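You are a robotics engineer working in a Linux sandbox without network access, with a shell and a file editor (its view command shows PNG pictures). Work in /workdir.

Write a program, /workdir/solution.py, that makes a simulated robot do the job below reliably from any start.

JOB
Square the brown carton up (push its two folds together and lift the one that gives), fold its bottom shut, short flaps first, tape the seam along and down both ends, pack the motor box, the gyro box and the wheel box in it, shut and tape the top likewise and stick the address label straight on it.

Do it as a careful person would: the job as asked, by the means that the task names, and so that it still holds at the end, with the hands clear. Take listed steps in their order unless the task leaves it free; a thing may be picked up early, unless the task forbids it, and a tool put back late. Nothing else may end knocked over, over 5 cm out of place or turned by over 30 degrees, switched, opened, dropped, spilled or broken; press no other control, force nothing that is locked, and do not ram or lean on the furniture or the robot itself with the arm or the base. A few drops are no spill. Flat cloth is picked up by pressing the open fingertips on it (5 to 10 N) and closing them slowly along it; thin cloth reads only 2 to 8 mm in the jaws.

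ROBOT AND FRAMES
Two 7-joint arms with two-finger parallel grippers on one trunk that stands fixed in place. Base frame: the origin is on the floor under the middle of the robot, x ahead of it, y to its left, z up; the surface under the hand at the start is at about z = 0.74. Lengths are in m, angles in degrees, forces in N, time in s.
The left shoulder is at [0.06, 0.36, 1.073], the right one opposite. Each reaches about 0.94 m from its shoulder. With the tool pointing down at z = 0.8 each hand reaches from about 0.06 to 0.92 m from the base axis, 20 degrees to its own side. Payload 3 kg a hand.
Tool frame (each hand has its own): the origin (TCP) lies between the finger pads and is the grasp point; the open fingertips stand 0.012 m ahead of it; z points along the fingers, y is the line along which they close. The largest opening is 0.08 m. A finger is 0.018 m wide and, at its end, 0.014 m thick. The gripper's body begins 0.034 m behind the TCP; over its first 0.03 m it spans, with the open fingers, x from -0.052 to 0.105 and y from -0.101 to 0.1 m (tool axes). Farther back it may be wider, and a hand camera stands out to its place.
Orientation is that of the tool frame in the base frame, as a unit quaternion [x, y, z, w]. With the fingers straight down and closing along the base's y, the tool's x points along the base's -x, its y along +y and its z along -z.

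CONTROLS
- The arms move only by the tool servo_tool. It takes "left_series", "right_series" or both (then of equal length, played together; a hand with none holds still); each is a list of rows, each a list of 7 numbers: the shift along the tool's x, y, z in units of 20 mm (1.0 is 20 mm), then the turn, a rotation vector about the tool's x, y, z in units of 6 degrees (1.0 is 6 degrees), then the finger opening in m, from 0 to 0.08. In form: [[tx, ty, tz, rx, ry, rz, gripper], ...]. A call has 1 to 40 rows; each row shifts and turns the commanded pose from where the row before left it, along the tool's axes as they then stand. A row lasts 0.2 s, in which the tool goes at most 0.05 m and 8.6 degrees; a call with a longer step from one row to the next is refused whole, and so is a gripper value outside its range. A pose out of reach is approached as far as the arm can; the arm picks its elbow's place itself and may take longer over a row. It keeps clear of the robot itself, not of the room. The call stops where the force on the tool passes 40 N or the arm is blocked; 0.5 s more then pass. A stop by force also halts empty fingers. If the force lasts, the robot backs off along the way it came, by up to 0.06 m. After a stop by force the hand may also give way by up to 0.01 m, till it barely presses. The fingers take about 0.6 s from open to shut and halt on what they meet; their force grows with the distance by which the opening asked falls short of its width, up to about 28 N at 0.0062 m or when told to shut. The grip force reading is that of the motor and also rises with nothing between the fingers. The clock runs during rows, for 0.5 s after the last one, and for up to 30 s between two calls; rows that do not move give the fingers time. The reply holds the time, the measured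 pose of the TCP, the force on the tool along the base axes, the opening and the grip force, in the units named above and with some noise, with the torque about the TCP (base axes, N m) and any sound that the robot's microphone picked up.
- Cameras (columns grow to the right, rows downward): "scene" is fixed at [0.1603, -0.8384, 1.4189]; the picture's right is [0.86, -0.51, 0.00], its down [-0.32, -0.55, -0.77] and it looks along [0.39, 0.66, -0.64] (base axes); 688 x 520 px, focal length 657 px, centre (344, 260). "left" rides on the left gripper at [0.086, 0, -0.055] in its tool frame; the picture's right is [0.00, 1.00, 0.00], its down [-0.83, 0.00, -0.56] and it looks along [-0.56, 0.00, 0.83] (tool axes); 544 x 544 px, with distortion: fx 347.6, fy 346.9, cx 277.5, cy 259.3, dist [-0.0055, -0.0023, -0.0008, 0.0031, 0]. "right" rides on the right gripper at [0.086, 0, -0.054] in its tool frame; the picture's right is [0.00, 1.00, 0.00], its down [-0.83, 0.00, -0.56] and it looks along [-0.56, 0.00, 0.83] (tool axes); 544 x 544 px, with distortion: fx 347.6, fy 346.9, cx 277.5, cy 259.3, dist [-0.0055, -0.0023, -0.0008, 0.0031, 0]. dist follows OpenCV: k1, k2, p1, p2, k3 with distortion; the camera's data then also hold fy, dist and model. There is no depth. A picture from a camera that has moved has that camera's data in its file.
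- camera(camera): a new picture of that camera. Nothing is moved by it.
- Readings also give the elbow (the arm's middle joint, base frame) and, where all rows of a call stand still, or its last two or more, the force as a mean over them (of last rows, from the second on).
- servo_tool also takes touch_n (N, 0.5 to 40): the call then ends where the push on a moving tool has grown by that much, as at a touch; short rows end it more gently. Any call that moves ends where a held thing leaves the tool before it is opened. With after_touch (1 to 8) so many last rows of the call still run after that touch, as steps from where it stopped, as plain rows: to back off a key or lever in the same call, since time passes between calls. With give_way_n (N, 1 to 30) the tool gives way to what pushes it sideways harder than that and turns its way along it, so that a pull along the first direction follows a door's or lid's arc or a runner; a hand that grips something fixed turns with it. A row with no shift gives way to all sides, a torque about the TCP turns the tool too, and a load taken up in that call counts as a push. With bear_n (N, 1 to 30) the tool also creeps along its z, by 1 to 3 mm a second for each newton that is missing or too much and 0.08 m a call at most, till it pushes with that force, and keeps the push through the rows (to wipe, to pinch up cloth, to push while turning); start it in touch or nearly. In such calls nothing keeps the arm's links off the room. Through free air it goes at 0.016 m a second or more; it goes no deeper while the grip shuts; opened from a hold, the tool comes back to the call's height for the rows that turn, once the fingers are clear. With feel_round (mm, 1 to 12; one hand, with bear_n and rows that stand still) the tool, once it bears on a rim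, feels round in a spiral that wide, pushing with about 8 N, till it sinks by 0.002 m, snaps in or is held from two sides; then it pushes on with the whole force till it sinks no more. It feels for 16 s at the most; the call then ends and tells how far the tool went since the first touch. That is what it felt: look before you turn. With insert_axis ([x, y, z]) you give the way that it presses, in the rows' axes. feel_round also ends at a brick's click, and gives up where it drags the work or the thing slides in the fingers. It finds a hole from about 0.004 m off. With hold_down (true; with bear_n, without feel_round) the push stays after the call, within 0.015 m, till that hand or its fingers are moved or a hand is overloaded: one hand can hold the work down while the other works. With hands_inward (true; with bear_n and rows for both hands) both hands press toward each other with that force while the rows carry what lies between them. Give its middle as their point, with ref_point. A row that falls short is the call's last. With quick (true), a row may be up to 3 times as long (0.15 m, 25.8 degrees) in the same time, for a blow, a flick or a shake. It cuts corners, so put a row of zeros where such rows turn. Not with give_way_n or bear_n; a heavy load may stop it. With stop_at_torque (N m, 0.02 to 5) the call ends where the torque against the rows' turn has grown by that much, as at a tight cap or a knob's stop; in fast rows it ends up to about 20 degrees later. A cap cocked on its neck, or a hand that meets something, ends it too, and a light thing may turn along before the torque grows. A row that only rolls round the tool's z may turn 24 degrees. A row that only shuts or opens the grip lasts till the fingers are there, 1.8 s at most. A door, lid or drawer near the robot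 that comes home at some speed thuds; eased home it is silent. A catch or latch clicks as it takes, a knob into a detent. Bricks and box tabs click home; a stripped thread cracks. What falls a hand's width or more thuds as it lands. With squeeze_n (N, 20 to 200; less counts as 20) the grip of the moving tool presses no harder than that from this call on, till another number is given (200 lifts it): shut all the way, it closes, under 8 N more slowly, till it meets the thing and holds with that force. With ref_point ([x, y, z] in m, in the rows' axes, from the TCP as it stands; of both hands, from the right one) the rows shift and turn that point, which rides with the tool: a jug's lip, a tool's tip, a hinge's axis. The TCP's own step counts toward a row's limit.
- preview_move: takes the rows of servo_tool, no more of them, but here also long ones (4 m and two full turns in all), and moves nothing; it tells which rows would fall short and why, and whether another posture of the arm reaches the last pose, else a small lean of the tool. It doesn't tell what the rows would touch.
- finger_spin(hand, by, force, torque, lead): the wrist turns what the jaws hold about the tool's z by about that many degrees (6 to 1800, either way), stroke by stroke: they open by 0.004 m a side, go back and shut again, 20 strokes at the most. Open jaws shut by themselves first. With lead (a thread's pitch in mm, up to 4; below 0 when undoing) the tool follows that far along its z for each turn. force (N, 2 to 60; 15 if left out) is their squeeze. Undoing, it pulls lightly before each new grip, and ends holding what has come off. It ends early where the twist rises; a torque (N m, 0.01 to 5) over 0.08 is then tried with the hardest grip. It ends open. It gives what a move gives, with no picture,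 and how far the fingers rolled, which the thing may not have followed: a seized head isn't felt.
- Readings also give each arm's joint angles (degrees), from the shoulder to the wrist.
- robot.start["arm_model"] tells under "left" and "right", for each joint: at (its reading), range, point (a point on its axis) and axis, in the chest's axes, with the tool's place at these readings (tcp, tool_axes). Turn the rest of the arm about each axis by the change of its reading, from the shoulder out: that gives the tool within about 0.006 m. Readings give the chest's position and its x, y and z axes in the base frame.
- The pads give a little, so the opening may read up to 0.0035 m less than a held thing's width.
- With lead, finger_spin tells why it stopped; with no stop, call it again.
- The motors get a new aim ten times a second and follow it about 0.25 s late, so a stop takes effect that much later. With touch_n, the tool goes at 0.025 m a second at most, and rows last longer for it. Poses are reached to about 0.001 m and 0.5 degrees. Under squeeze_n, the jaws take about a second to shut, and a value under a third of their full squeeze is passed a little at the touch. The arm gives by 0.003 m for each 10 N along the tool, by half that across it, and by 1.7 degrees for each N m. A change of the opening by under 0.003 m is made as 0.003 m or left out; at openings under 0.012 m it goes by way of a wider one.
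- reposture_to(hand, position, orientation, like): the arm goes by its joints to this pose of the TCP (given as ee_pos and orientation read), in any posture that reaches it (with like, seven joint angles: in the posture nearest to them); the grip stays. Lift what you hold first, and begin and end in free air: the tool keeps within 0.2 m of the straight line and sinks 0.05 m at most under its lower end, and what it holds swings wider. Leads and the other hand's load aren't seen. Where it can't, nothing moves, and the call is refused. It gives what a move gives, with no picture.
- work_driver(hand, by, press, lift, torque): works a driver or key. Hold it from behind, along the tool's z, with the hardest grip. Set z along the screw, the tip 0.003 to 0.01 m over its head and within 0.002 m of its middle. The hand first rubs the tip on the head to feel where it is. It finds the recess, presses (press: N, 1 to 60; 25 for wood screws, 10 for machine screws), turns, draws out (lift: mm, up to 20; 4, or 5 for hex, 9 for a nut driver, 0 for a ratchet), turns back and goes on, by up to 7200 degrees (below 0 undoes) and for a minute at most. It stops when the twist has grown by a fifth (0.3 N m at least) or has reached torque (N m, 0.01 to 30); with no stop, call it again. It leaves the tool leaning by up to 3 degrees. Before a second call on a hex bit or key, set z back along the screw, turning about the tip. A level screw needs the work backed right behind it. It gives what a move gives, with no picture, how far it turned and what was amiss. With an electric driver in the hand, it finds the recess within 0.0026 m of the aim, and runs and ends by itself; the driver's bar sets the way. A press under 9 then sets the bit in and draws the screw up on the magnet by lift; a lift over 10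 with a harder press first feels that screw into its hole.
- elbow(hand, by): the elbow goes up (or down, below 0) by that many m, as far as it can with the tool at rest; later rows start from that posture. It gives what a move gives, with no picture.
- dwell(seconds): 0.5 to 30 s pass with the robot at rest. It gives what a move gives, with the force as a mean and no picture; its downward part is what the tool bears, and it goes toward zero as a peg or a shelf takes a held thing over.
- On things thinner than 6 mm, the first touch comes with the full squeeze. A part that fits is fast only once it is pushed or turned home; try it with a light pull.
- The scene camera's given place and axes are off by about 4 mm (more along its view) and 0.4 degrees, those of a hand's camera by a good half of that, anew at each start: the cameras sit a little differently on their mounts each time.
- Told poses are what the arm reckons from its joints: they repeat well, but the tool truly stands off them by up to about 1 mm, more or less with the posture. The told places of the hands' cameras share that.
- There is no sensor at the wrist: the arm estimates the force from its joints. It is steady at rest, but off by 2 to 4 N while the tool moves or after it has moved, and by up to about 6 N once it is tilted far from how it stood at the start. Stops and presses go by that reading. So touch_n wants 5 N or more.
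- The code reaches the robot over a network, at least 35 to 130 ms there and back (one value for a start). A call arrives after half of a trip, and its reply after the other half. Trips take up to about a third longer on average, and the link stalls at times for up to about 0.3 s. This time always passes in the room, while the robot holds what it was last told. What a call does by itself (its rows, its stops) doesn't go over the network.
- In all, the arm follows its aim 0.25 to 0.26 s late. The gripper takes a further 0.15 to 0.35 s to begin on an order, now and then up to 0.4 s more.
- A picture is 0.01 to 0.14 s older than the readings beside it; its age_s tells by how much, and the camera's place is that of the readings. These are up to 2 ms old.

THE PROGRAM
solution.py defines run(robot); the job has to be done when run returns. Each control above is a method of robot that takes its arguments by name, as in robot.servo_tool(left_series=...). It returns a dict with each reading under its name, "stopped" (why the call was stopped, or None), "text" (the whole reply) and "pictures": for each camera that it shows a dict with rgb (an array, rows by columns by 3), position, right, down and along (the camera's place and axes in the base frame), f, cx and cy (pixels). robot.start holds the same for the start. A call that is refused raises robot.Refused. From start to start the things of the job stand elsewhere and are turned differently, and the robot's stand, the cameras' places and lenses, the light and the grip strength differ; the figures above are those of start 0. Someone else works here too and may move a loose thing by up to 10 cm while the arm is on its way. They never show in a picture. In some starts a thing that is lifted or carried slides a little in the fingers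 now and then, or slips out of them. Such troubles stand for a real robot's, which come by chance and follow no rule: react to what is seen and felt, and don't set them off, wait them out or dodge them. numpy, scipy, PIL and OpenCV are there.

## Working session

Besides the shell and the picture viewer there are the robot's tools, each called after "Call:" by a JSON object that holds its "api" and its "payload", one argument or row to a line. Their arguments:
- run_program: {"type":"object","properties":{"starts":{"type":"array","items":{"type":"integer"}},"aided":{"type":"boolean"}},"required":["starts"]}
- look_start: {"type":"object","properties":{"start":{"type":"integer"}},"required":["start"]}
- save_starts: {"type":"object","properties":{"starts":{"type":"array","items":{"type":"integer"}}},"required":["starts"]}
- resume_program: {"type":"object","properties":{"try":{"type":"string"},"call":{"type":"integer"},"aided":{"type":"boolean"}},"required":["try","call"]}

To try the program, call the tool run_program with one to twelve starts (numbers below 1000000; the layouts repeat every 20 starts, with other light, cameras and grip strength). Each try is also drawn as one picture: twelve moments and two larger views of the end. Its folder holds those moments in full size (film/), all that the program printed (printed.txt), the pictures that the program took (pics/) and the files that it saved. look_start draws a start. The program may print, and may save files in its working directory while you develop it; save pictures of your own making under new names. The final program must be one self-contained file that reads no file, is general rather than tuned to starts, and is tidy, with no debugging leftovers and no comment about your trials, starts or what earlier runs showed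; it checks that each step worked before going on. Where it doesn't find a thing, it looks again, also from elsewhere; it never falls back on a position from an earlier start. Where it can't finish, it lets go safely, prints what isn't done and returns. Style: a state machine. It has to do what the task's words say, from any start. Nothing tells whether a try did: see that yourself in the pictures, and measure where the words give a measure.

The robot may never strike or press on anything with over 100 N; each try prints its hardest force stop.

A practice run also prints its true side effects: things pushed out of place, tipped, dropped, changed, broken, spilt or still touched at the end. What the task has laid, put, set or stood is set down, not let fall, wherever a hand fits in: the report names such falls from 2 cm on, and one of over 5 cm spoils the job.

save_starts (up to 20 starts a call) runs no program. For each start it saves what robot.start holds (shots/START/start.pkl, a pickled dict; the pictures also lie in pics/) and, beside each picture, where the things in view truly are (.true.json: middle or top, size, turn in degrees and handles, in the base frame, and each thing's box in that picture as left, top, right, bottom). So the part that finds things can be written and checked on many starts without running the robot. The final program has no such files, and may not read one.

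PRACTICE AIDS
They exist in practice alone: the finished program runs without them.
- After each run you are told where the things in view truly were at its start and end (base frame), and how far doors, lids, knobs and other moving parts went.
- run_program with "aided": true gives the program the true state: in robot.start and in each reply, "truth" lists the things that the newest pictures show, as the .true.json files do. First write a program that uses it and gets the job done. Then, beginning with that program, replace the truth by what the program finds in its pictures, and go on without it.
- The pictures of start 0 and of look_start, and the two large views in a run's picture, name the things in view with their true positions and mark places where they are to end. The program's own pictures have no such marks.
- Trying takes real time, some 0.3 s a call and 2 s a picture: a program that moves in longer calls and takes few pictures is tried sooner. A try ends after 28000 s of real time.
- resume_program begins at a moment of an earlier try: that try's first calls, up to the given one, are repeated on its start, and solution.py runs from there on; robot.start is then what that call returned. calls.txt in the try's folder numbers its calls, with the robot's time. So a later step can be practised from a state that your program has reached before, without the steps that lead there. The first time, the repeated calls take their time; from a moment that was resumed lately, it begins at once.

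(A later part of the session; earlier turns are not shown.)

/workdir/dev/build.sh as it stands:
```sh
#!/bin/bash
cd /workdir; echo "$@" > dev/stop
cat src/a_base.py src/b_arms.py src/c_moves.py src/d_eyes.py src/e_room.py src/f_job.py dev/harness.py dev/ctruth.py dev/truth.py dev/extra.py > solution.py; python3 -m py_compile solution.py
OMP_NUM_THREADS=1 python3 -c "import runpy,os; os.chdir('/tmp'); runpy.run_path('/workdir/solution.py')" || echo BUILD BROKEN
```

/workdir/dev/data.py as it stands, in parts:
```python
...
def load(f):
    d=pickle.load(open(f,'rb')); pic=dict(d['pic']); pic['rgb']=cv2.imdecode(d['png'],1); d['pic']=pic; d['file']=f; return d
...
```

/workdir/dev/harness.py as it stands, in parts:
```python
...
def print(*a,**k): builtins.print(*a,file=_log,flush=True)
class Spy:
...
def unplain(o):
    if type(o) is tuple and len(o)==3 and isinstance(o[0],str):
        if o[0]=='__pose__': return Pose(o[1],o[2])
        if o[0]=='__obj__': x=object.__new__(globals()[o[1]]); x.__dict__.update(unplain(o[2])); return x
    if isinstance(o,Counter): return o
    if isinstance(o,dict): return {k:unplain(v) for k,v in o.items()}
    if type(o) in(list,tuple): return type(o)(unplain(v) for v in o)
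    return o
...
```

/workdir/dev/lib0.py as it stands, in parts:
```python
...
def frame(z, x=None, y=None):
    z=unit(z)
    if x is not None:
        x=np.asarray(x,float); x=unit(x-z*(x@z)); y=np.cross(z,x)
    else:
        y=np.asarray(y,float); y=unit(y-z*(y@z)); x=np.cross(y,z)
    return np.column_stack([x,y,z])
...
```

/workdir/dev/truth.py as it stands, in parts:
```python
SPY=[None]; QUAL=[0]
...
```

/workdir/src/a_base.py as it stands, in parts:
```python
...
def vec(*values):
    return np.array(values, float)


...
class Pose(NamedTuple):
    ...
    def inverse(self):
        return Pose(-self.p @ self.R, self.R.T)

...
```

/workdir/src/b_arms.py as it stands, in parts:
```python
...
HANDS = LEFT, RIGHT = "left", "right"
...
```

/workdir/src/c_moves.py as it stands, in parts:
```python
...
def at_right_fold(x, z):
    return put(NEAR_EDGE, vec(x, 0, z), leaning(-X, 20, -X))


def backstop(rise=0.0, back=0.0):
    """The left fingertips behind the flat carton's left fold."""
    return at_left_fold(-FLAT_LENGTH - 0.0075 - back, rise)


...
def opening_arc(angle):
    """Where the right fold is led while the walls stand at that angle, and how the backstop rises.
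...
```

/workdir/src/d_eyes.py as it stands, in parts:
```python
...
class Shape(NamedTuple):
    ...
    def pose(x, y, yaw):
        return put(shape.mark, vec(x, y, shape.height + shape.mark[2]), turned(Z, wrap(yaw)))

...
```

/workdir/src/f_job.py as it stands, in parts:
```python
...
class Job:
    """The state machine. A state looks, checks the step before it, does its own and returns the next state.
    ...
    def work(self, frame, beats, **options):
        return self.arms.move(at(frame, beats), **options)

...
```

Call:
{"api": "resume_program", "payload": {
  "try": "115_start110",
  "call": 117,
  "aided": true
}}

```text
start 110: the program ran to its end; ended at 261 s after 111 calls; force stops 1, the hardest at 40 N; side effects: parcel back is still touched; picture: runs/117_start110/film.png
truly, at the start (base frame, m): brown carton middle [0.54, -0.151, 0.742], turned -100.0 degrees; motor box middle [0.33, -0.038, 0.758], turned 9.0 degrees; brown carton inside top [0.502, -0.144, 0.811], turned -100.0 degrees; gyro box middle [0.334, 0.056, 0.753], turned 173.0 degrees; wheel box middle [0.422, 0.136, 0.755], turned -86.0 degrees; address label middle [0.576, 0.076, 0.815], turned -78.0 degrees; label feeder middle [0.613, 0.084, 0.777], turned -78.0 degrees; brown carton back wall middle [0.516, -0.284, 0.75], turned to 178.0 degrees (shut 90.0, open 0.0); brown carton back top flap middle [0.593, -0.298, 0.75], turned to 0.0 degrees (shut 90.0, open 0.0); carton leaflet middle [0.779, -0.232, 0.873], turned -90.0 degrees; brown carton back bottom flap middle [0.438, -0.27, 0.75], turned to 0.0 degrees (shut 90.0, open 0.0); brown carton left wall middle [0.545, -0.124, 0.748], turned to 2.0 degrees (shut 90.0, open 0.0); brown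 carton front top flap middle [0.618, -0.165, 0.742], turned to 0.0 degrees (shut 90.0, open 0.0); brown carton left top flap middle [0.619, -0.137, 0.748], turned to 0.0 degrees (shut 90.0, open 0.0); brown carton front bottom flap middle [0.462, -0.137, 0.742], turned to 0.0 degrees (shut 90.0, open 0.0); brown carton left bottom flap middle [0.471, -0.111, 0.748], turned to 0.0 degrees (shut 90.0, open 0.0)
truly, at the end (base frame, m): brown carton middle [0.439, -0.107, 0.753], turned -44.0 degrees; motor box middle [0.303, 0.136, 0.758], turned -21.0 degrees; gyro box middle [0.366, 0.179, 0.753], turned 173.0 degrees; wheel box middle [0.434, 0.14, 0.755], turned -94.0 degrees; address label middle [0.576, 0.076, 0.815], turned -78.0 degrees; brown carton back wall middle [0.408, -0.077, 0.884], turned to 78.3 degrees (shut 90.0, open 0.0); brown carton right wall middle [0.492, -0.159, 0.83], turned to 101.7 degrees (shut 90.0, open 0.0); brown carton left wall middle [0.355, -0.024, 0.807], turned to 101.7 degrees (shut 90.0, open 0.0); brown carton back bottom flap middle [0.352, -0.133, 0.884], turned to 0.0 degrees (shut 90.0, open 0.0); brown carton right bottom flap middle [0.439, -0.213, 0.83], turned to 0.0 degrees (shut 90.0, open 0.0); brown carton back top flap middle [0.463, -0.02, 0.884], turned to 0.0 degrees (shut 90.0, open 0.0); brown carton right top flap middle [0.544, -0.105, 0.83], turned to -0.0 degrees (shut 90.0, open 0.0); brown carton left bottom flap middle [0.302, -0.078, 0.807], turned to 0.0 degrees (shut 90.0, open 0.0); brown carton left top flap middle [0.407, 0.029, 0.807], turned to 0.0 degrees (shut 90.0, open 0.0); brown carton front top flap middle [0.494, -0.05, 0.753], turned to 0.1 degrees (shut 90.0, open 0.0); label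 feeder middle [0.613, 0.084, 0.777], turned -78.0 degrees
truly, parts that move: brown carton back wall turns from 90 (shut) to 0 (open) degrees: 178 at the start, 78.2 to 178 on the way, 78.3 at the end; brown carton back top flap turns from 90 (shut) to 0 (open) degrees: 0 at the start, 0 to 0 on the way, 0 at the end; brown carton back bottom flap turns from 90 (shut) to 0 (open) degrees: 0 at the start, 0 to 0 on the way, 0 at the end; brown carton left wall turns from 90 (shut) to 0 (open) degrees: 2 at the start, 2 to 101.8 on the way, 101.7 at the end; brown carton front top flap turns from 90 (shut) to 0 (open) degrees: 0 at the start, 0 to 0.1 on the way, 0.1 at the end; brown carton left top flap turns from 90 (shut) to 0 (open) degrees: 0 at the start, 0 to 0 on the way, 0 at the end; brown carton front bottom flap turns from 90 (shut) to 0 (open) degrees: 0 at the start, 0 to 0.1 on the way, 0.1 at the end; brown carton left bottom flap turns from 90 (shut) to 0 (open) degrees: 0 at the start, 0 to 0 on the way, 0 at the end
```

```bash
cd /workdir; for d in runs/116* runs/117*; do echo $d; cut -c1-200 $d/log.txt | sed 's/  */ /g'; done
```

```text
runs/116_start111
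resumed /workdir/runs/115_start111/ck_053_square_up.pkl
 58 carton at 0.439 -0.162 -68 err -1.0 -1.8 -0.8 q0.80
 65 l [-186. 14.] give [-6.5 0.1 -0.3] F [-18. -0. 5.] r [159. 34.] give [8.6 1. 3.3] F [19. -1. 3.] lw 9.0 [-83. 0. 2.] 0 [-2 6]
 68 l [-186. 14.] give [-6.1 0.2 -0.3] F [-16. -0. 5.] r [156. 47.] give [5.9 1.3 2.8] F [12. -2. 1.] lw 14.9 [-82. -0. 2.] 0 [-2 6]
 71 l [-185. 13.] give [-4.9 0.1 -0.5] F [-12. -0. 2.] r [154. 60.] give [5. 1. 2.1] F [ 7. -1. 1.] lw 20.8 [-81. 0. 2.] 0 [-2 6]
 74 l [-184. 13.] give [-3.9 -0.3 -0.4] F [-11. 0. 2.] r [149. 73.] give [4.6 0.2 2.5] F [ 8. -1. 2.] lw 26.8 [-79. -0. 2.] 0 [-3 6]
 77 l [-184. 13.] give [-3.9 -0.3 -0.4] F [-11. -0. 3.] r [142. 86.] give [4. 0.8 3.1] F [ 7. -2. 3.] lw 33.2 [-79. -0. 2.] 0 [-3 6]
 80 l [-184. 13.] give [-3.9 -0.3 -0.4] F [-10. -0. 2.] r [134. 98.] give [4.2 0.8 3. ] F [ 8. -2. 5.] lw 39.2 [-79. -0. 2.] 0 [-3 6]
 83 l [-184. 13.] give [-3.9 -0.2 -0.4] F [-9. 0. 0.] r [125. 109.] give [3.9 0.9 3.1] F [ 8. -3. 4.] lw 45.6 [-78. 1. 2.] 0 [-3 6]
 86 l [-184. 13.] give [-3.8 -0.2 -0.4] F [-10. -0. 2.] r [118. 115.] give [3.9 0.8 2.9] F [ 7. -2. 5.] lw 49.7 [-77. 0. 2.] 0 [-3 6]
 89 l [-183. 14.] give [-3.3 -0.3 -1.2] F [-8. -0. -2.] r [113. 119.] give [3.5 0.9 3. ] F [ 6. -2. 4.] lw 52.7 [-77. 0. 2.] 0 [-3 6]
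 92 l [-183. 15.] give [-2.5 -0.3 -1.9] F [-7. -0. -2.] r [110. 123.] give [2.9 0.9 2.5] F [ 6. -2. 4.] lw 55.5 [-76. -0. 3.] 1 [-2 6]
 95 l [-182. 17.] give [-2.3 -0.7 -1.7] F [-4. 2. -2.] r [106. 126.] give [2.8 0.6 2. ] F [ 6. -2. 4.] lw 57.3 [-76. -1. 2.] 0 [-2 6]
 98 l [-182. 18.] give [-1.8 -0.3 -1.1] F [-3. 1. -1.] r [105. 127.] give [2.8 0.9 2.2] F [ 4. -1. 3.] lw 57.9 [-75. 0. 2.] 0 [-2 6]
 101 l [-182. 20.] give [-1.6 -0.6 -0.7] F [-4. -1. -1.] r [102. 129.] give [2.5 0.9 1.6] F [ 5. -2. 0.] lw 59.6 [-74. -0. 2.] 0 [-2 6]
 104 l [-182. 22.] give [-2.2 -0.7 -0.3] F [-4. -0. 2.] r [ 98. 133.] give [2.6 0.9 1.6] F [ 7. -2. 1.] lw 61.4 [-73. -0. 2.] 0 [-2 5]
 107 l [-183. 23.] give [-2.7 -0.9 -0.5] F [-7. -1. 2.] r [ 96. 136.] give [3.4 0.7 1.7] F [ 8. -0. 1.] lw 63.0 [-72. 0. 3.] 1 [-2 5]
 110 l [-183. 23.] give [-3. -0.9 -0.7] F [-9. -1. 3.] r [ 94. 137.] give [3.1 0.9 2.1] F [ 9. -0. 2.] lw 63.4 [-72. 0. 3.] 1 [-2 5]
 113 l [-183. 27.] give [-3.3 -0.2 0.3] F [-10. -0. 3.] r [ 88. 141.] give [3.8 1.2 1.7] F [ 8. -2. 0.] lw 70.7 [-64. 0. 2.] 0 [-2 5]
 116 l [-184. 28.] give [-3.5 -0.1 0.4] F [-12. -2. 5.] r [ 81. 145.] give [4.1 1.1 2.2] F [ 9. -1. 1.] lw 77.5 [-56. 1. 2.] 0 [-2 5]
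 119 l [-184. 29.] give [-3.9 0.5 0.5] F [-15. -1. 6.] r [ 74. 147.] give [4.5 1.1 3.2] F [11. -1. 3.] lw 84.0 [-49. 1. 2.] 0 [-2 5]
 122 l [-185. 29.] give [-4.7 0.3 0.3] F [-14. -2. 5.] r [ 65. 149.] give [3.9 1.7 4.1] F [10. -2. 8.] lw 91.4 [-39. 2. 2.] 0 [-2 5]
 125 l [-185. 28.] give [-5.2 0.1 -0.4] F [-16. -0. 3.] r [ 60. 148.] give [5.7 1.5 4.4] F [13. 0. 8.] lw 97.3 [-31. 2. 2.] 0 [-2 4]
 128 l [-208. 81.] give [-0.9 -0.8 -0.6] F [-1. -3. -1.] r [ 55. 147.] give [0.9 1.5 4.1] F [ 1. -0. 6.] lw 99.4 [-32. 1. 2.] 0 [ 0 12]
 131 l [-212. 153.] give [-1.6 -0.1 0. ] F [-2. 1. -0.] r [ 55. 147.] give [0.9 1.5 4.1] F [1. 0. 8.] lw 99.4 [-32. 1. 2.] 0 [ 5 24]
 134 l [-211. 167.] give [-0.9 -0.5 -0.5] F [-1. -0. 1.] r [ 55. 147.] give [0.9 1.5 4.1] F [1. 0. 8.] lw 99.3 [-32. 1. 2.] 0 [ 5 26]
 137 l [-194. 167.] give [-0.7 -1. -0.5] F [-1. 0. 0.] r [ 55. 147.] give [0.9 1.5 4.1] F [1. 1. 8.] lw 99.4 [-32. 1. 2.] 0 [ 4 27]
 140 l [-177. 167.] give [-1. -1.2 -0.6] F [-0. 1. -2.] r [ 55. 147.] give [0.9 1.5 4. ] F [1. 0. 8.] lw 99.4 [-32. 1. 2.] 0 [ 3 28]
 143 l [-160. 167.] give [-1.3 -0.8 -0.5] F [ 0. -2. 2.] r [ 55. 147.] give [0.8 1.6 4. ] F [1. 0. 8.] lw 99.4 [-32. 1. 2.] 0 [ 1 28]
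 146 l [-142. 167.] give [-0.8 -0.5 -0.1] F [-1. -1. 1.] r [ 55. 147.] give [0.9 1.5 4. ] F [0. 1. 8.] lw 99.4 [-32. 1. 2.] 0 [ 0 29]
 149 l [-137. 157.] give [-1.2 -0.9 -0.1] F [ 2. -0. 2.] r [ 55. 147.] give [0.9 1.5 4. ] F [1. 0. 8.] lw 99.4 [-32. 1. 2.] 0 [-1 28]
 152 l [-136. 154.] give [-0.6 -1. 6. ] F [-2. -3. 15.] r [ 55. 147.] give [1.4 1.6 4.1] F [2. 1. 7.] lw 99.2 [-32. 1. 2.] 0 [-1 28]
 155 l [-136. 154.] give [-0.5 -1. 6.2] F [-3. -3. 14.] r [ 55. 160.] give [1. 0.7 1.6] F [ 2. -1. 1.] lw 95.5 [-32. 1. 7.] 3 [-1 28]
 STOP 156 stopped in row 3 (left hand): the force on the tool passed its limit at 40 N (the readings are from after the stop); the commanded pose is now the measured one
 158 l [-138. 154.] give [0. 0. 0.] F [-1. -2. 3.] r [ 44. 163.] give [0. 0. 0.] F [-1. -1. 1.] lw 97.5 [-37. 1. 10.] 5 [-1 28]
square_up: a move was stopped in row 3 (left hand): the force on the tool passed its limit at 40 N
 161 t=128 l[0.388 -0.033 0.894] F[-2 -0 3] g40.1 j4=139| r[0.459 -0.201 0.903] F[-1 0 1] g40.1 j4=148| lw=97.5
 l [ 37 9 13 139 -1 28 -18] elbow [0.15 0.27 1.37]
 r [-34 -1 51 148 34 40 58] elbow [ 0.13 -0.33 1.39]
end 161 127.8 not done: ['square the carton up', 'fold the bottom shut', 'tape the bottom', 'pack the motor box', 'pack the gyro box', 'pack the wheel box', 'fold the top shut', 'tape the top', 'stick
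runs/117_start110
resumed /workdir/runs/115_start110/ck_117_square_up.pkl
 122 carton at 0.460 -0.131 -45 err -1.0 -2.3 -0.9 q0.79
 129 l [-186. 14.] give [-6. -0.3 -0.2] F [-13. -2. 5.] r [158. 33.] give [ 8.1 -0.3 2.1] F [13. 1. 0.] lw 8.8 [-82. 2. 2.] 0 [-24 4]
 132 l [-185. 14.] give [-5.2 -0.2 -0.2] F [-11. -1. 4.] r [156. 47.] give [ 5.8 -0.8 2.3] F [9. 1. 1.] lw 14.8 [-81. 3. 2.] 0 [-24 4]
 135 l [-185. 13.] give [-5.2 -0.1 -0.4] F [-11. -1. 4.] r [155. 59.] give [ 5.4 -0.3 1.6] F [9. 1. 1.] lw 15.5 [-80. 2. 5.] 2 [-24 4]
 138 l [-184. 14.] give [-3.6 -0.2 -0.2] F [-5. -1. -0.] r [149. 72.] give [ 4.2 -0.3 1. ] F [6. 0. 1.] lw 26.4 [-79. 2. 2.] 0 [-24 4]
 141 l [-184. 14.] give [-3.6 -0.2 -0.2] F [-6. -1. 1.] r [142. 85.] give [ 4.1 -0.3 1.7] F [6. 0. 2.] lw 32.7 [-79. 2. 2.] 0 [-24 4]
 144 l [-184. 14.] give [-3.6 -0.2 -0.2] F [-6. -1. 1.] r [133. 97.] give [ 3.5 -0.3 2.3] F [5. 1. 1.] lw 39.1 [-78. 3. 2.] 0 [-24 4]
 147 l [-183. 14.] give [-3.4 -0.2 -0.2] F [-5. -1. 1.] r [124. 108.] give [ 3.7 -0.4 2.3] F [6. 1. 2.] lw 45.4 [-78. 2. 2.] 0 [-24 4]
 150 l [-183. 14.] give [-3.4 -0.2 -0.2] F [-6. -2. 2.] r [117. 115.] give [ 3.3 -0.2 2.5] F [ 6. -1. 2.] lw 49.6 [-78. 2. 2.] 0 [-24 4]
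 153 l [-183. 14.] give [-3.2 -0.5 -1.1] F [-4. -2. -1.] r [112. 119.] give [2.9 0. 2.2] F [5. 2. 3.] lw 52.4 [-78. 2. 2.] 0 [-24 4]
 156 l [-182. 15.] give [-2.4 -0.3 -1.4] F [-2. -1. -2.] r [109. 122.] give [ 2.7 -0.2 1.9] F [4. 0. 1.] lw 55.2 [-76. 2. 3.] 1 [-24 4]
 159 l [-181. 17.] give [-1.4 -0.4 -1.8] F [-3. -1. -2.] r [106. 125.] give [2.8 0.1 1.3] F [3. 0. 1.] lw 56.8 [-76. 3. 2.] 0 [-24 4]
 162 l [-181. 18.] give [-1.5 -0.3 -0.6] F [-2. -2. -0.] r [104. 126.] give [ 1.9 -0.3 1.4] F [4. 1. 1.] lw 57.6 [-76. 3. 2.] 0 [-24 5]
 165 l [-182. 20.] give [-1.6 -0. -0.7] F [-4. -2. -1.] r [102. 129.] give [ 2.7 -0.4 1.1] F [ 5. 1. -1.] lw 58.3 [-76. 3. 2.] 0 [-24 4]
 168 l [-182. 22.] give [-2.1 0.2 -0.7] F [-7. -2. -0.] r [ 99. 133.] give [ 3.5 -0.6 1.5] F [ 7. 2. -0.] lw 59.1 [-76. 3. 3.] 1 [-24 4]
 171 l [-182. 24.] give [-2.3 -0.2 0. ] F [-8. -2. 1.] r [ 96. 135.] give [ 3.7 -0.3 1.6] F [ 7. 2. -2.] lw 60.8 [-74. 3. 4.] 1 [-24 4]
 174 l [-183. 24.] give [-2.5 -0.1 -0.2] F [-9. -2. 2.] r [ 95. 137.] give [ 3.9 -0. 2. ] F [ 8. 1. -1.] lw 61.1 [-74. 3. 4.] 1 [-24 4]
 177 l [-183. 26.] give [-3.4 -0.2 0.3] F [-9. -1. 2.] r [ 89. 141.] give [ 5. -0.2 1.8] F [10. 1. 1.] lw 66.9 [-68. 2. 4.] 1 [-24 4]
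 180 l [-184. 29.] give [-3.7 -0.6 1.7] F [-10. -1. 4.] r [ 81. 144.] give [ 4.4 -0.9 1.6] F [9. 1. 1.] lw 76.0 [-59. 2. 2.] 0 [-24 4]
 183 l [-184. 30.] give [-3.8 -0.5 1.7] F [-12. -1. 6.] r [ 74. 147.] give [ 4.8 -0.7 2.6] F [10. 0. 1.] lw 83.2 [-49. 2. 2.] 0 [-25 4]
 186 l [-184. 30.] give [-4.1 -0.1 1.7] F [-13. -2. 6.] r [ 66. 148.] give [ 4.1 -0.2 3.6] F [11. 1. 5.] lw 91.0 [-39. 3. 2.] 0 [-25 4]
 189 l [-184. 29.] give [-4.2 -0.1 1. ] F [-12. -0. 4.] r [ 60. 147.] give [ 5.6 -0.4 4.1] F [11. -0. 4.] lw 97.8 [-30. 3. 2.] 0 [-25 3]
 192 l [-208. 81.] give [-1.2 0.6 -0.5] F [ 1. -2. -0.] r [ 55. 147.] give [ 1.1 -0.3 3.3] F [2. 1. 3.] lw 99.8 [-30. 3. 2.] 0 [-17 11]
 195 l [-211. 153.] give [-1.4 -0.2 0. ] F [ 1. -1. -2.] r [ 55. 147.] give [ 1.1 -0.3 3.3] F [1. 0. 4.] lw 99.8 [-30. 3. 2.] 0 [ 1 23]
 198 l [-211. 168.] give [-0.5 -0.3 0.3] F [-0. -2. -1.] r [ 55. 147.] give [ 1. -0.2 3.2] F [0. 0. 5.] lw 99.8 [-30. 3. 2.] 0 [ 3 26]
 201 l [-193. 167.] give [-0.7 0.8 -0.2] F [-0. -1. -1.] r [ 55. 147.] give [ 1. -0.2 3.2] F [0. 0. 5.] lw 99.8 [-30. 3. 2.] 0 [ 1 26]
 204 l [-176. 166.] give [-0.8 0.6 -1. ] F [ 0. -1. 0.] r [ 55. 147.] give [ 1. -0.2 3.2] F [1. 0. 5.] lw 99.8 [-30. 3. 2.] 0 [-1 26]
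 207 l [-159. 167.] give [-0.6 0.4 -0.4] F [ 0. -1. -1.] r [ 55. 147.] give [ 1. -0.2 3.2] F [0. 0. 5.] lw 99.8 [-30. 3. 2.] 0 [-3 27]
 210 l [-141. 166.] give [-0.3 0.1 -0.4] F [-1. -1. -0.] r [ 55. 147.] give [ 1. -0.2 3.2] F [1. 0. 4.] lw 99.8 [-30. 3. 2.] 0 [-5 28]
 213 l [-136. 157.] give [-1. 0.1 -0.5] F [ 0. -1. 1.] r [ 55. 147.] give [ 1. -0.2 3.2] F [0. 0. 4.] lw 99.8 [-30. 3. 2.] 0 [-6 27]
 216 l [-136. 153.] give [-0.6 -0.2 5.6] F [-3. 1. 15.] r [ 55. 147.] give [ 1.5 -0.2 3.3] F [2. 1. 4.] lw 99.6 [-30. 3. 2.] 0 [-7 27]
 219 l [-136. 153.] give [-0.2 -0.2 5.8] F [-3. 0. 15.] r [ 55. 159.] give [ 1.5 -0.5 0.6] F [ 4. -1. -0.] lw 95.9 [-30. 3. 7.] 3 [-7 27]
 222 l [-138. 152.] give [-2.6 -0.6 4.4] F [-12. -1. 14.] r [ 42. 163.] give [ 5. -1.2 1.1] F [10. 1. -1.] lw 99.6 [-29. 2. 11.] 6 [-7 26]
 STOP 223 stopped in row 3 (left hand): the force on the tool passed its limit at 40 N (the readings are from after the stop); the commanded pose is now the measured one
 225 l [-137. 152.] give [0. 0. 0.] F [ 1. -1. 1.] r [ 36. 165.] give [0. 0. 0.] F [ 0. 0. -0.] lw 101.7 [-29. 2. 13.] 7 [-7 26]
square_up: a move was stopped in row 3 (left hand): the force on the tool passed its limit at 40 N
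 228 t=261 l[0.360 -0.033 0.892] F[-0 -1 1] g40.0 j4=142| r[0.483 -0.154 0.905] F[0 -0 -0] g40.0 j4=137| lw=101.7 | C [0.439, -0.107, 0.753] yaw -44.0 tilt 7
 l [ 33 7 19 142 -7 26 14] elbow [0.14 0.27 1.38]
 r [-13 8 34 137 19 46 51] elbow [ 0.18 -0.34 1.38]
end 228 260.6 not done: ['square the carton up', 'fold the bottom shut', 'tape the bottom', 'pack the motor box', 'pack the gyro box', 'pack the wheel box', 'fold the top shut', 'tape the top', 'stick
```

```bash
cd /workdir; sed -n '/def square_up/,/def place_tube/p' src_old_104/f_job.py; sed -n '/^def backstop/,/^def tube_hold/p' src_old_104/c_moves.py; grep -h "tube at" runs/115*/log.txt | cut -c1-120; grep -H "tube at" runs/105*/log.txt | cut -c6-120
```

```text
    def square_up(self):
        arms, flat = self.arms, self.flat
        self.fallback = self.survey
        self.reach(flat.shifted(0.05 * Z), at_both_folds(), opening=0.04)
        find_again([self.picture(hand) for hand in HANDS], FLAT, flat)
        self.work(flat.shifted(0.008 * Z), [at_both_folds()], step=0.02)
        self.work(flat, [at_both_folds()], step=0.003)
        self.work(flat, [{LEFT: backstop(-0.007)}], step=0.0015, touch_n=6)
        floor = (flat.inverse() @ arms.aim[LEFT]).p[2] - backstop().p[2] + 0.0003
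        self.work(flat, [{LEFT: backstop(floor), RIGHT: at_fold(0.138, 0.0082)}], step=0.004)
        self.tube, self.fallback = flat @ TUBE_ON_FLAT, self.place_tube
        for stretch in ((2, 48, 2), (48, 58, 1), (58, 68, 1), (68, 98, 2)):
            beats = [{LEFT: backstop(floor + rise), RIGHT: at_fold(x, z)} for x, z, rise in map(opening_arc, span(*stretch))]
            arms.persist(at(flat, beats), tries=4)
        away = [beats[-1][LEFT].shifted(by) for by in (-0.02 * X, -0.03 * X + 0.08 * Z, -0.03 * X + 0.125 * Z)]
        self.work(flat, [{LEFT: pose} for pose in (*away, on_top_wall(95, floor + 0.02))], step=0.03)
        self.work(flat, [{LEFT: on_top_wall(95, floor)}], step=0.004)
        self.work(flat, [{RIGHT: beats[-1][RIGHT].shifted(by)} for by in (0.004 * X + 0.008 * Z, 0.04 * X + 0.06 * Z)], step=0.008)
        self.work(flat, [{LEFT: on_top_wall(angle, floor)} for angle in span(95, 133, 2)])
        arms.dwell(10)
        self.work(flat, [{LEFT: on_top_wall(angle, floor + 0.008 * ramp(angle, 125, 95))} for angle in span(133, 95, 4)])
        arms.shift([LEFT], 0.05 * Z, step=0.01)
        return self.place_tube

    def place_tube(self):
def backstop(rise=0.0):
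    """The left fingertips behind the flat carton's left fold."""
    return put(FAR_EDGE, vec(-FLAT_LENGTH - 0.0075, 0, rise), leaning(X, 5, -X))


def at_fold(x, z):
    """The right fingertips at the flat carton's right fold."""
    return put(NEAR_EDGE, vec(x, 0, z), leaning(-X, 20, -X))


def at_both_folds():
    return {LEFT: backstop(0.007), RIGHT: at_fold(FLAT_LENGTH + 0.01, 0.0082)}


def opening_arc(angle):
    """Where the right fold is led while the walls stand at that angle, and how the backstop rises.

    Past the ride angle the left wall leans on the left hand's body, and the carton slides away from it.
    """
    ride, arm = 49.7, 0.0625
    leaned = max(angle, ride)
    x = 0.138 + 2 * WIDTH * (cos(angle) - 1) + np.interp(angle, (6, 22), (0, 0.008)) + arm * (cos(ride) - cos(leaned))
    z = 0.0082 + 2 * WIDTH * (sin(angle) - 0.035) - np.interp(angle, (50, 60), (0, 0.002))
    return x, z, arm * (sin(leaned) - sin(ride))


def on_top_wall(angle, rise):
    """The left fingertips on the upper wall, while the end walls stand at that angle."""
    return backstop(rise + 2 * WIDTH * sin(angle) + 0.004).shifted((0.078 + 2 * WIDTH * cos(angle)) * X)


def tube_hold(gap, rise=0.0):
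   69 tube at 0.466 -0.148 -105 shear -2.1 err  -0.9  -1.3   0.3 (-1.9) q0.95
   85 tube at 0.470 -0.150 -91 shear -0.3 err  -0.6  -1.1  -0.2 (-0.4) q0.96
   104 tube at 0.475 -0.238 -40 shear -1.8 err   0.1   1.1  -0.5 (-1.8) q0.96
   120 tube at 0.480 -0.200 -92 shear 0.8 err  -0.0   1.3  -0.1 (0.3) q0.96
   91 tube at 0.594 -0.134 -36 shear -2.5 err   0.3   0.0  -0.1 (-1.9) q0.96
   107 tube at 0.580 -0.152 -86 shear 0.4 err   1.6  -0.1   0.0 (0.0) q0.95
   70 tube at 0.465 -0.148 -105 shear -1.6 err  -0.9  -0.9   0.1 (-1.9) q0.95
   87 tube at 0.570 -0.120 -91 shear 1.0 err   0.3  -1.1   0.5 (0.1) q0.96
   70 tube at 0.455 -0.169 -104 shear -1.8 err  -1.1  -1.1   0.6 (-1.9) q0.96
   86 tube at 0.480 -0.220 -97 shear -0.2 err  -1.1  -0.9   0.9 (-0.6) q0.96
   58 tube at 0.514 -0.161 -39 shear -1.9 err  -0.5   0.7  -0.3 (-1.9) q0.96
   74 tube at 0.520 -0.171 -98 shear -0.2 err  -0.6  -1.1   0.1 (-0.5) q0.96
   93 tube at 0.506 -0.254 -109 shear -1.8 err   0.3   2.6   0.3 (-1.9) q0.95
   109 tube at 0.508 -0.250 -92 shear 0.0 err   0.1   1.9  -0.6 (-0.4) q0.96
   71 tube at 0.429 -0.087 -108 shear -2.2 err  -1.7   1.1  -0.1 (-1.9) q0.96
   89 tube at 0.461 -0.128 -92 shear 0.1 err  -1.8   1.7   0.1 (0.1) q0.96
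105_start100/log.txt:   79 tube at 0.437 -0.249 -80 shear 8.4 err   0.5  -1.4  -0.2 (9.3) q0.95
105_start100/log.txt:   95 tube at 0.470 -0.280 -99 shear 8.2 err   0.2  -0.7  -0.7 (9.3) q0.94
105_start101/log.txt:   78 tube at 0.464 -0.249 -36 shear 13.5 err   2.6  -2.3   0.1 (14.1) q0.93
105_start71/log.txt:   103 tube at 0.441 -0.129 -66 shear 5.4 err  -4.0   1.4   0.1 (5.6) q0.95
105_start71/log.txt:   118 tube at 0.469 -0.164 -92 shear 5.9 err  -3.2  -0.1  -0.1 (5.6) q0.96
105_start72/log.txt:   101 tube at 0.477 -0.171 -109 shear 3.5 err  -0.4  -0.2   0.1 (3.6) q0.96
105_start72/log.txt:   117 tube at 0.462 -0.244 -92 shear 3.6 err   0.0   0.9   0.1 (3.6) q0.96
105_start83/log.txt:   89 tube at 0.458 -0.234 -39 shear 7.7 err  -2.0   2.4  -0.3 (8.8) q0.95
105_start83/log.txt:   105 tube at 0.479 -0.220 -92 shear 8.9 err   0.1   1.3  -0.3 (8.8) q0.96
105_start83/log.txt:   121 tube at 0.481 -0.219 -92 shear 8.5 err  -0.7   1.4  -0.1 (8.8) q0.95
105_start89/log.txt:   80 tube at 0.443 -0.076 -109 shear 6.3 err  -0.3  -1.9  -0.6 (7.0) q0.96
105_start89/log.txt:   96 tube at 0.470 -0.068 -92 shear 6.9 err  -0.1  -1.7   0.1 (7.0) q0.96
105_start90/log.txt:   79 tube at 0.453 -0.130 -61 shear 7.5 err   0.5   0.3  -0.0 (8.3) q0.95
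105_start90/log.txt:   94 tube at 0.470 -0.199 -92 shear 8.0 err   0.8   0.3  -0.3 (8.3) q0.96
105_start93/log.txt:   79 tube at 0.476 -0.194 -98 shear 5.2 err   0.1   0.8  -0.8 (5.6) q0.95
105_start94/log.txt:   102 tube at 0.445 -0.089 -37 shear 9.0 err  -0.5   1.4   0.1 (9.9) q0.94
105_start94/log.txt:   119 tube at 0.470 -0.070 -92 shear 9.6 err  -0.3   0.8  -0.4 (9.9) q0.94
105_start94/log.txt:   134 tube at 0.471 -0.071 -92 shear 10.0 err   0.1   0.5   0.2 (9.9) q0.94
105_start95/log.txt:   81 tube at 0.448 -0.145 -41 shear 14.4 err   1.0  -0.4   0.3 (14.1) q0.93
```

```bash
cd /workdir; cat > dev/extra.py <<'EOF'
def run(robot):
    job=Job(Spy(robot)); job.robot=job.arms.robot; SPY[0]=job.robot; job.robot.job=job
    c=pickle.load(open('/workdir/runs/115_start110/ck_117_square_up.pkl','rb')); job.__dict__.update(unplain(c['job']))
    A=job.arms; flat=frame=job.flat; A.opening={h:0.04 for h in HANDS}
    def rep():
        job.robot.keep=False; T={t['name'].replace('brown carton','C').strip():t for t in job.robot.camera(camera='right').get('truth',[]) if 'centre' in t}
        T.update({t['name'].replace('brown carton','C').strip():t for t in job.robot.camera(camera='left').get('truth',[]) if 'centre' in t})
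        print('  ',job.robot.n,*['%s %s give %s F %s T %s'%(h[0],np.round(1e3*frame.inverse()(A.pose(h).p),1)[::2],np.round(1e3*(A.pose(h).p-A.aim[h].p)@frame.R,1),np.round(vec(*A.reading[h+'_ft_force'])@frame.R),np.round(vec(*A.reading[h+'_ft_torque'])@frame.R,1)) for h in HANDS],'lw',T.get('C left wall',{}).get('now') or T.get('C back wall',{}).get('now'),np.round(1e3*frame.inverse()(T['C']['centre'])) if 'C' in T else '',T['C']['tilt'] if 'C' in T else '')
    rep()
    floor=(flat.inverse() @ A.aim[LEFT]).p[2] - backstop().p[2]; print(floor)
    for a in range(16,30,1):
        x,z,rise=opening_arc(a)
        try: job.work(flat,[{LEFT: backstop(floor + rise), RIGHT: at_right_fold(x, z)}],step=0.002)
        except Trouble as e: print(e)
        rep()
EOF
dev/build.sh
```

```text
(no output)
```

Call:
{"api": "resume_program", "payload": {
  "try": "115_start110",
  "call": 127,
  "aided": true
}}

```text
start 110: the program ran to its end; ended at 238 s after 44 calls; force stops 1, the hardest at 40 N; side effects: parcel right is still touched; parcel back is still touched; parcel left is still touched; picture: runs/118_start110/film.png
truly, at the start (base frame, m): brown carton middle [0.54, -0.151, 0.742], turned -100.0 degrees; motor box middle [0.33, -0.038, 0.758], turned 9.0 degrees; brown carton inside top [0.502, -0.144, 0.811], turned -100.0 degrees; gyro box middle [0.334, 0.056, 0.753], turned 173.0 degrees; wheel box middle [0.422, 0.136, 0.755], turned -86.0 degrees; address label middle [0.576, 0.076, 0.815], turned -78.0 degrees; label feeder middle [0.613, 0.084, 0.777], turned -78.0 degrees; brown carton back wall middle [0.516, -0.284, 0.75], turned to 178.0 degrees (shut 90.0, open 0.0); brown carton back top flap middle [0.593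, -0.298, 0.75], turned to 0.0 degrees (shut 90.0, open 0.0); carton leaflet middle [0.779, -0.232, 0.873], turned -90.0 degrees; brown carton back bottom flap middle [0.438, -0.27, 0.75], turned to 0.0 degrees (shut 90.0, open 0.0); brown carton left wall middle [0.545, -0.124, 0.748], turned to 2.0 degrees (shut 90.0, open 0.0); brown carton front top flap middle [0.618, -0.165, 0.742], turned to 0.0 degrees (shut 90.0, open 0.0); brown carton left top flap middle [0.619, -0.137, 0.748], turned to 0.0 degrees (shut 90.0, open 0.0); brown carton front bottom flap middle [0.462, -0.137, 0.742], turned to 0.0 degrees (shut 90.0, open 0.0); brown carton left bottom flap middle [0.471, -0.111, 0.748], turned to 0.0 degrees (shut 90.0, open 0.0)
truly, at the end (base frame, m): brown carton middle [0.403, -0.072, 0.742], turned -44.0 degrees; motor box middle [0.303, 0.136, 0.758], turned -21.0 degrees; gyro box middle [0.366, 0.179, 0.753], turned 173.0 degrees; wheel box middle [0.434, 0.14, 0.755], turned -94.0 degrees; address label middle [0.576, 0.076, 0.815], turned -78.0 degrees; brown carton left wall middle [0.377, -0.046, 0.779], turned to 30.0 degrees (shut 90.0, open 0.0); brown carton left bottom flap middle [0.324, -0.1, 0.779], turned to 0.0 degrees (shut 90.0, open 0.0); brown carton left top flap middle [0.429, 0.008, 0.779], turned to 0.0 degrees (shut 90.0, open 0.0); brown carton back wall middle [0.487, -0.154, 0.813], turned to 150.0 degrees (shut 90.0, open 0.0); brown carton right top flap middle [0.566, -0.127, 0.776], turned to -0.0 degrees (shut 90.0, open 0.0); brown carton front bottom flap middle [0.348, -0.129, 0.742], turned to 0.1 degrees (shut 90.0, open 0.0); brown carton back bottom flap middle [0.431, -0.211, 0.813], turned to 0.0 degrees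 (shut 90.0, open 0.0); brown carton front top flap middle [0.459, -0.016, 0.742], turned to 0.1 degrees (shut 90.0, open 0.0); brown carton back top flap middle [0.542, -0.098, 0.813], turned to 0.0 degrees (shut 90.0, open 0.0); carton leaflet middle [0.779, -0.232, 0.873], turned -90.0 degrees; red tape gun middle [0.49, -0.454, 0.769], turned 12.0 degrees
truly, parts that move: brown carton back wall turns from 90 (shut) to 0 (open) degrees: 178 at the start, 150 to 178 on the way, 150 at the end; brown carton back top flap turns from 90 (shut) to 0 (open) degrees: 0 at the start, 0 to 0 on the way, 0 at the end; brown carton back bottom flap turns from 90 (shut) to 0 (open) degrees: 0 at the start, 0 to 0 on the way, 0 at the end; brown carton left wall turns from 90 (shut) to 0 (open) degrees: 2 at the start, 2 to 30 on the way, 30 at the end; brown carton front top flap turns from 90 (shut) to 0 (open) degrees: 0 at the start, 0 to 0.1 on the way, 0.1 at the end; brown carton left top flap turns from 90 (shut) to 0 (open) degrees: 0 at the start, 0 to 0 on the way, 0 at the end; brown carton front bottom flap turns from 90 (shut) to 0 (open) degrees: 0 at the start, 0 to 0.1 on the way, 0.1 at the end; brown carton left bottom flap turns from 90 (shut) to 0 (open) degrees: 0 at the start, 0 to 0 on the way, 0 at the end
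```

```bash
cd /workdir; for d in runs/118*; do echo $d; cut -c1-260 $d/log.txt | sed 's/  */ /g'; done
```

```text
runs/118_start110
 2 l [-185.6 13.6] give [0. 0. 0.] F [-2. -2. 1.] T [ 0.4 -0. -0. ] r [155.2 57.4] give [0. 0. 0.] F [2. 1. 1.] T [-0.3 -0.1 0.1] lw 13.2 [-81. 3. 6.] 3
0.0024300653076280328
 5 l [-184.5 13.6] give [-4.5 0.5 0. ] F [-15. -0. 6.] T [ 0.7 0.2 -0. ] r [155.4 51.7] give [5. 0.7 2.8] F [14. -0. 2.] T [-0.2 0.1 0.1] lw 17.1 [-80. 3. 2.] 0
 8 l [-184.3 13.6] give [-4.3 0.3 0. ] F [-15. 1. 6.] T [ 0.4 0.3 -0. ] r [155. 53.8] give [4.8 0.8 2.7] F [12. 0. 3.] T [-0.2 0.1 0.1] lw 18.0 [-80. 3. 2.] 0
 11 l [-184.2 13.6] give [-4.2 0.2 0. ] F [-14. 0. 5.] T [ 0.4 0.3 -0. ] r [154.7 55.4] give [4.8 0.8 2. ] F [12. -0. 2.] T [-0.1 0.1 -0. ] lw 18.8 [-80. 3. 2.] 0
 14 l [-183.9 13.4] give [-3.9 -0.1 -0.2] F [-14. -0. 4.] T [ 0.4 0.3 -0. ] r [154.1 57.8] give [4.4 0.1 2.2] F [11. 1. 2.] T [-0.2 0.1 -0. ] lw 19.8 [-80. 3. 2.] 0
 17 l [-183.9 13.4] give [-3.9 -0.1 -0.2] F [-14. -0. 5.] T [ 0.4 0.3 -0.1] r [153.6 60.1] give [ 4.2 -0.2 2.3] F [11. 2. 1.] T [-0.1 0.1 -0.1] lw 20.8 [-80. 3. 2.] 0
 20 l [-183.8 13.4] give [-3.8 -0.1 -0.2] F [-13. -0. 5.] T [ 0.5 0.3 -0. ] r [152.7 61.9] give [3.6 0. 1.8] F [11. -0. 2.] T [-0.2 0.1 0. ] lw 21.7 [-80. 3. 2.] 0
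 23 l [-183.6 13.4] give [-3.6 -0.3 -0.2] F [-12. -1. 4.] T [ 0.3 0.2 -0. ] r [152.1 64.7] give [ 3.4 -0.1 2.5] F [9. 1. 1.] T [-0.3 0.1 0. ] lw 22.9 [-79. 2. 2.] 0
 26 l [-183.6 13.4] give [-3.6 -0.3 -0.2] F [-12. -1. 4.] T [ 0.3 0.2 -0. ] r [151.5 66.5] give [3.6 0.3 2.1] F [9. 2. 1.] T [-0.3 0. -0. ] lw 23.8 [-79. 2. 2.] 0
 29 l [-183.5 13.4] give [-3.4 -0.3 -0.2] F [-12. -1. 5.] T [0.4 0.2 0. ] r [150.7 68.5] give [3.8 0.1 1.9] F [10. 0. 1.] T [-0.2 0.1 0. ] lw 24.8 [-79. 2. 2.] 0
 32 l [-183.5 13.4] give [-3.4 -0.3 -0.2] F [-12. -1. 5.] T [0.4 0.2 0. ] r [149.9 70.5] give [4. 0.1 1.8] F [9. 0. 2.] T [-0.2 0.1 0. ] lw 25.8 [-79. 2. 2.] 0
 35 l [-183.5 13.4] give [-3.4 -0.3 -0.2] F [-12. -1. 4.] T [0.4 0.2 0. ] r [148.6 72.8] give [3.7 0. 1.9] F [9. 0. 2.] T [-0.2 0.1 0.1] lw 26.8 [-79. 2. 2.] 0
 38 l [-183.3 13.4] give [-3.3 -0.3 -0.2] F [-11. -1. 4.] T [0.3 0.2 0. ] r [147.9 75.1] give [4. 0.5 2.1] F [10. 1. 2.] T [-0.3 0.1 0.1] lw 27.8 [-79. 2. 2.] 0
 41 l [-183.3 13.4] give [-3.3 -0.3 -0.2] F [-11. -1. 3.] T [ 0.3 0.2 -0. ] r [146.4 77.5] give [3.6 0.2 2.4] F [10. 1. 2.] T [-0.3 0.1 0.1] lw 29.1 [-79. 2. 2.] 0
 44 l [-183.2 13.4] give [-3.2 -0.4 -0.2] F [-11. -1. 4.] T [0.4 0.2 0. ] r [145.3 79.5] give [ 3.7 -0. 2.4] F [10. 1. 3.] T [-0.2 0.1 0.1] lw 30.0 [-79. 2. 2.] 0
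```

```bash
cd /workdir; sed -n '/== take_label call 446/,/== take_label call 478/p' runs/115_start104/log.txt | cut -c1-260; grep -h -A3 "== take_label" runs/115_start10[235678]/log.txt | grep feeder | cut -c1-100; cat dev/dry.py | head -40
```

```text
== take_label call 446 t=934
   451 label feeder at 0.777 0.007 -23 err   0.0  -1.4  -0.2 q0.85
   NOTE 457 ['left hand out of reach, approached as far as the arm can: row 2 (row 2: joint 6 at its end (1 is at the shoulder); short by 0.013 m and 0.0 degrees)']
   NOTE 458 ['left hand out of reach, approached as far as the arm can: row 1 (row 1: joint 6 at its end (1 is at the shoulder); short by 0.007 m and 0.0 degrees)']
take_label: the left hand fell short
  461 t=957  l[0.680 0.049 0.852] F[-3 0 -1] g61.4 j4=119| r[0.440 -0.520 1.080] F[0 -1 -1] g79.9 j4=142|  btf=90.1 fbf=90 ftf=90.3 ltf=89.9 lw=88.6 rtf=89.9 | C [0.535, -0.102, 0.786] yaw 13.0 tilt 90
      l [ 38  44 -12 119  -1 -33 -79] elbow [0.29 0.2  1.25]
      r [-23 -24   0 142   0  62 -23] elbow [ 0.01 -0.34  1.39]
== take_label call 462 t=959
   467 label feeder at 0.778 0.007 -23 err   0.8  -1.0  -0.3 q0.85
   NOTE 473 ['left hand out of reach, approached as far as the arm can: row 1 (row 1: joint 6 at its end (1 is at the shoulder); short by 0.003 m and 0.0 degrees)']
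   NOTE 474 ['left hand out of reach, approached as far as the arm can: row 1 (row 1: joint 6 at its end (1 is at the shoulder); short by 0.004 m and 0.0 degrees)']
take_label: the left hand fell short
  477 t=980  l[0.680 0.048 0.850] F[-3 -0 0] g61.4 j4=118| r[0.440 -0.520 1.080] F[2 -1 0] g79.9 j4=142|  btf=90.1 fbf=90 ftf=90.3 ltf=89.9 lw=88.6 rtf=89.9 | C [0.535, -0.102, 0.786] yaw 13.0 tilt 90
      l [ 36  44  -9 118   2 -33 -83] elbow [0.29 0.21 1.25]
      r [-23 -24   0 142   0  62 -23] elbow [ 0.01 -0.34  1.39]
== take_label call 478 t=982
   567 label feeder at 0.734 0.001 -12 err  -1.6  -0.8   0.1 q0.86
   529 label feeder at 0.591 -0.025 -26 err  -0.8  -1.8  -0.4 q0.83
   431 label feeder at 0.684 0.129 -0 err  -1.2  -0.5  -0.0 q0.84
   433 label feeder at 0.661 0.129 31 err  -1.0   1.1  -0.2 q0.85
   689 label feeder at 0.644 0.170 0 err  -0.8  -0.3   0.1 q0.79
   452 label feeder at 0.718 0.062 8 err  -0.0   0.4   0.3 q0.81
import sys; sys.path.insert(0,'/workdir/dev')
import kin, numpy as np
src=''.join(open('/workdir/src/'+f).read() for f in ('a_base.py','b_arms.py','c_moves.py'))
exec(src)
ARM={LEFT:kin.L,RIGHT:kin.Rr}
def check(hand,poses,q=None,show=1):
    a=ARM[hand]; out=a.path([(P.p,P.R) for P in poses],q=q,show=False)
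    Q=np.array([o[0] for o in out]); ok=[o[1] for o in out]
    if show: print(hand[0],'ok' if all(ok) else 'BAD%s'%[i for i,o in enumerate(ok) if not o][:6],'min',Q.min(0).round().astype(int),'max',Q.max(0).round().astype(int))
    return Q,ok
def segdist(a,b,c,d):
    t=np.linspace(0,1,15)[:,None]; P=a+t*(b-a); Q=c+t*(d-c); return np.linalg.norm(P[:,None]-Q[None],axis=2).min()
def caps(h,q):
    p,R,P,A=ARM[h].fk(q)
    return dict(upper=(P[0],P[2],0.065),elbow=(P[2],P[3],0.065),fore=(P[3],P[4],0.065),wrist=(P[4],P[6]-R[:,2]*0.107,0.06),top=(P[6]-R[:,2]*0.14,P[6]-R[:,2]*0.0,0.05))
def armgap(ql,qr):
    return min((round(segdist(a,b,c,d)-r-s,3),n,m) for n,(a,b,r) in caps(LEFT,ql).items() for m,(c,d,s) in caps(RIGHT,qr).items())
```

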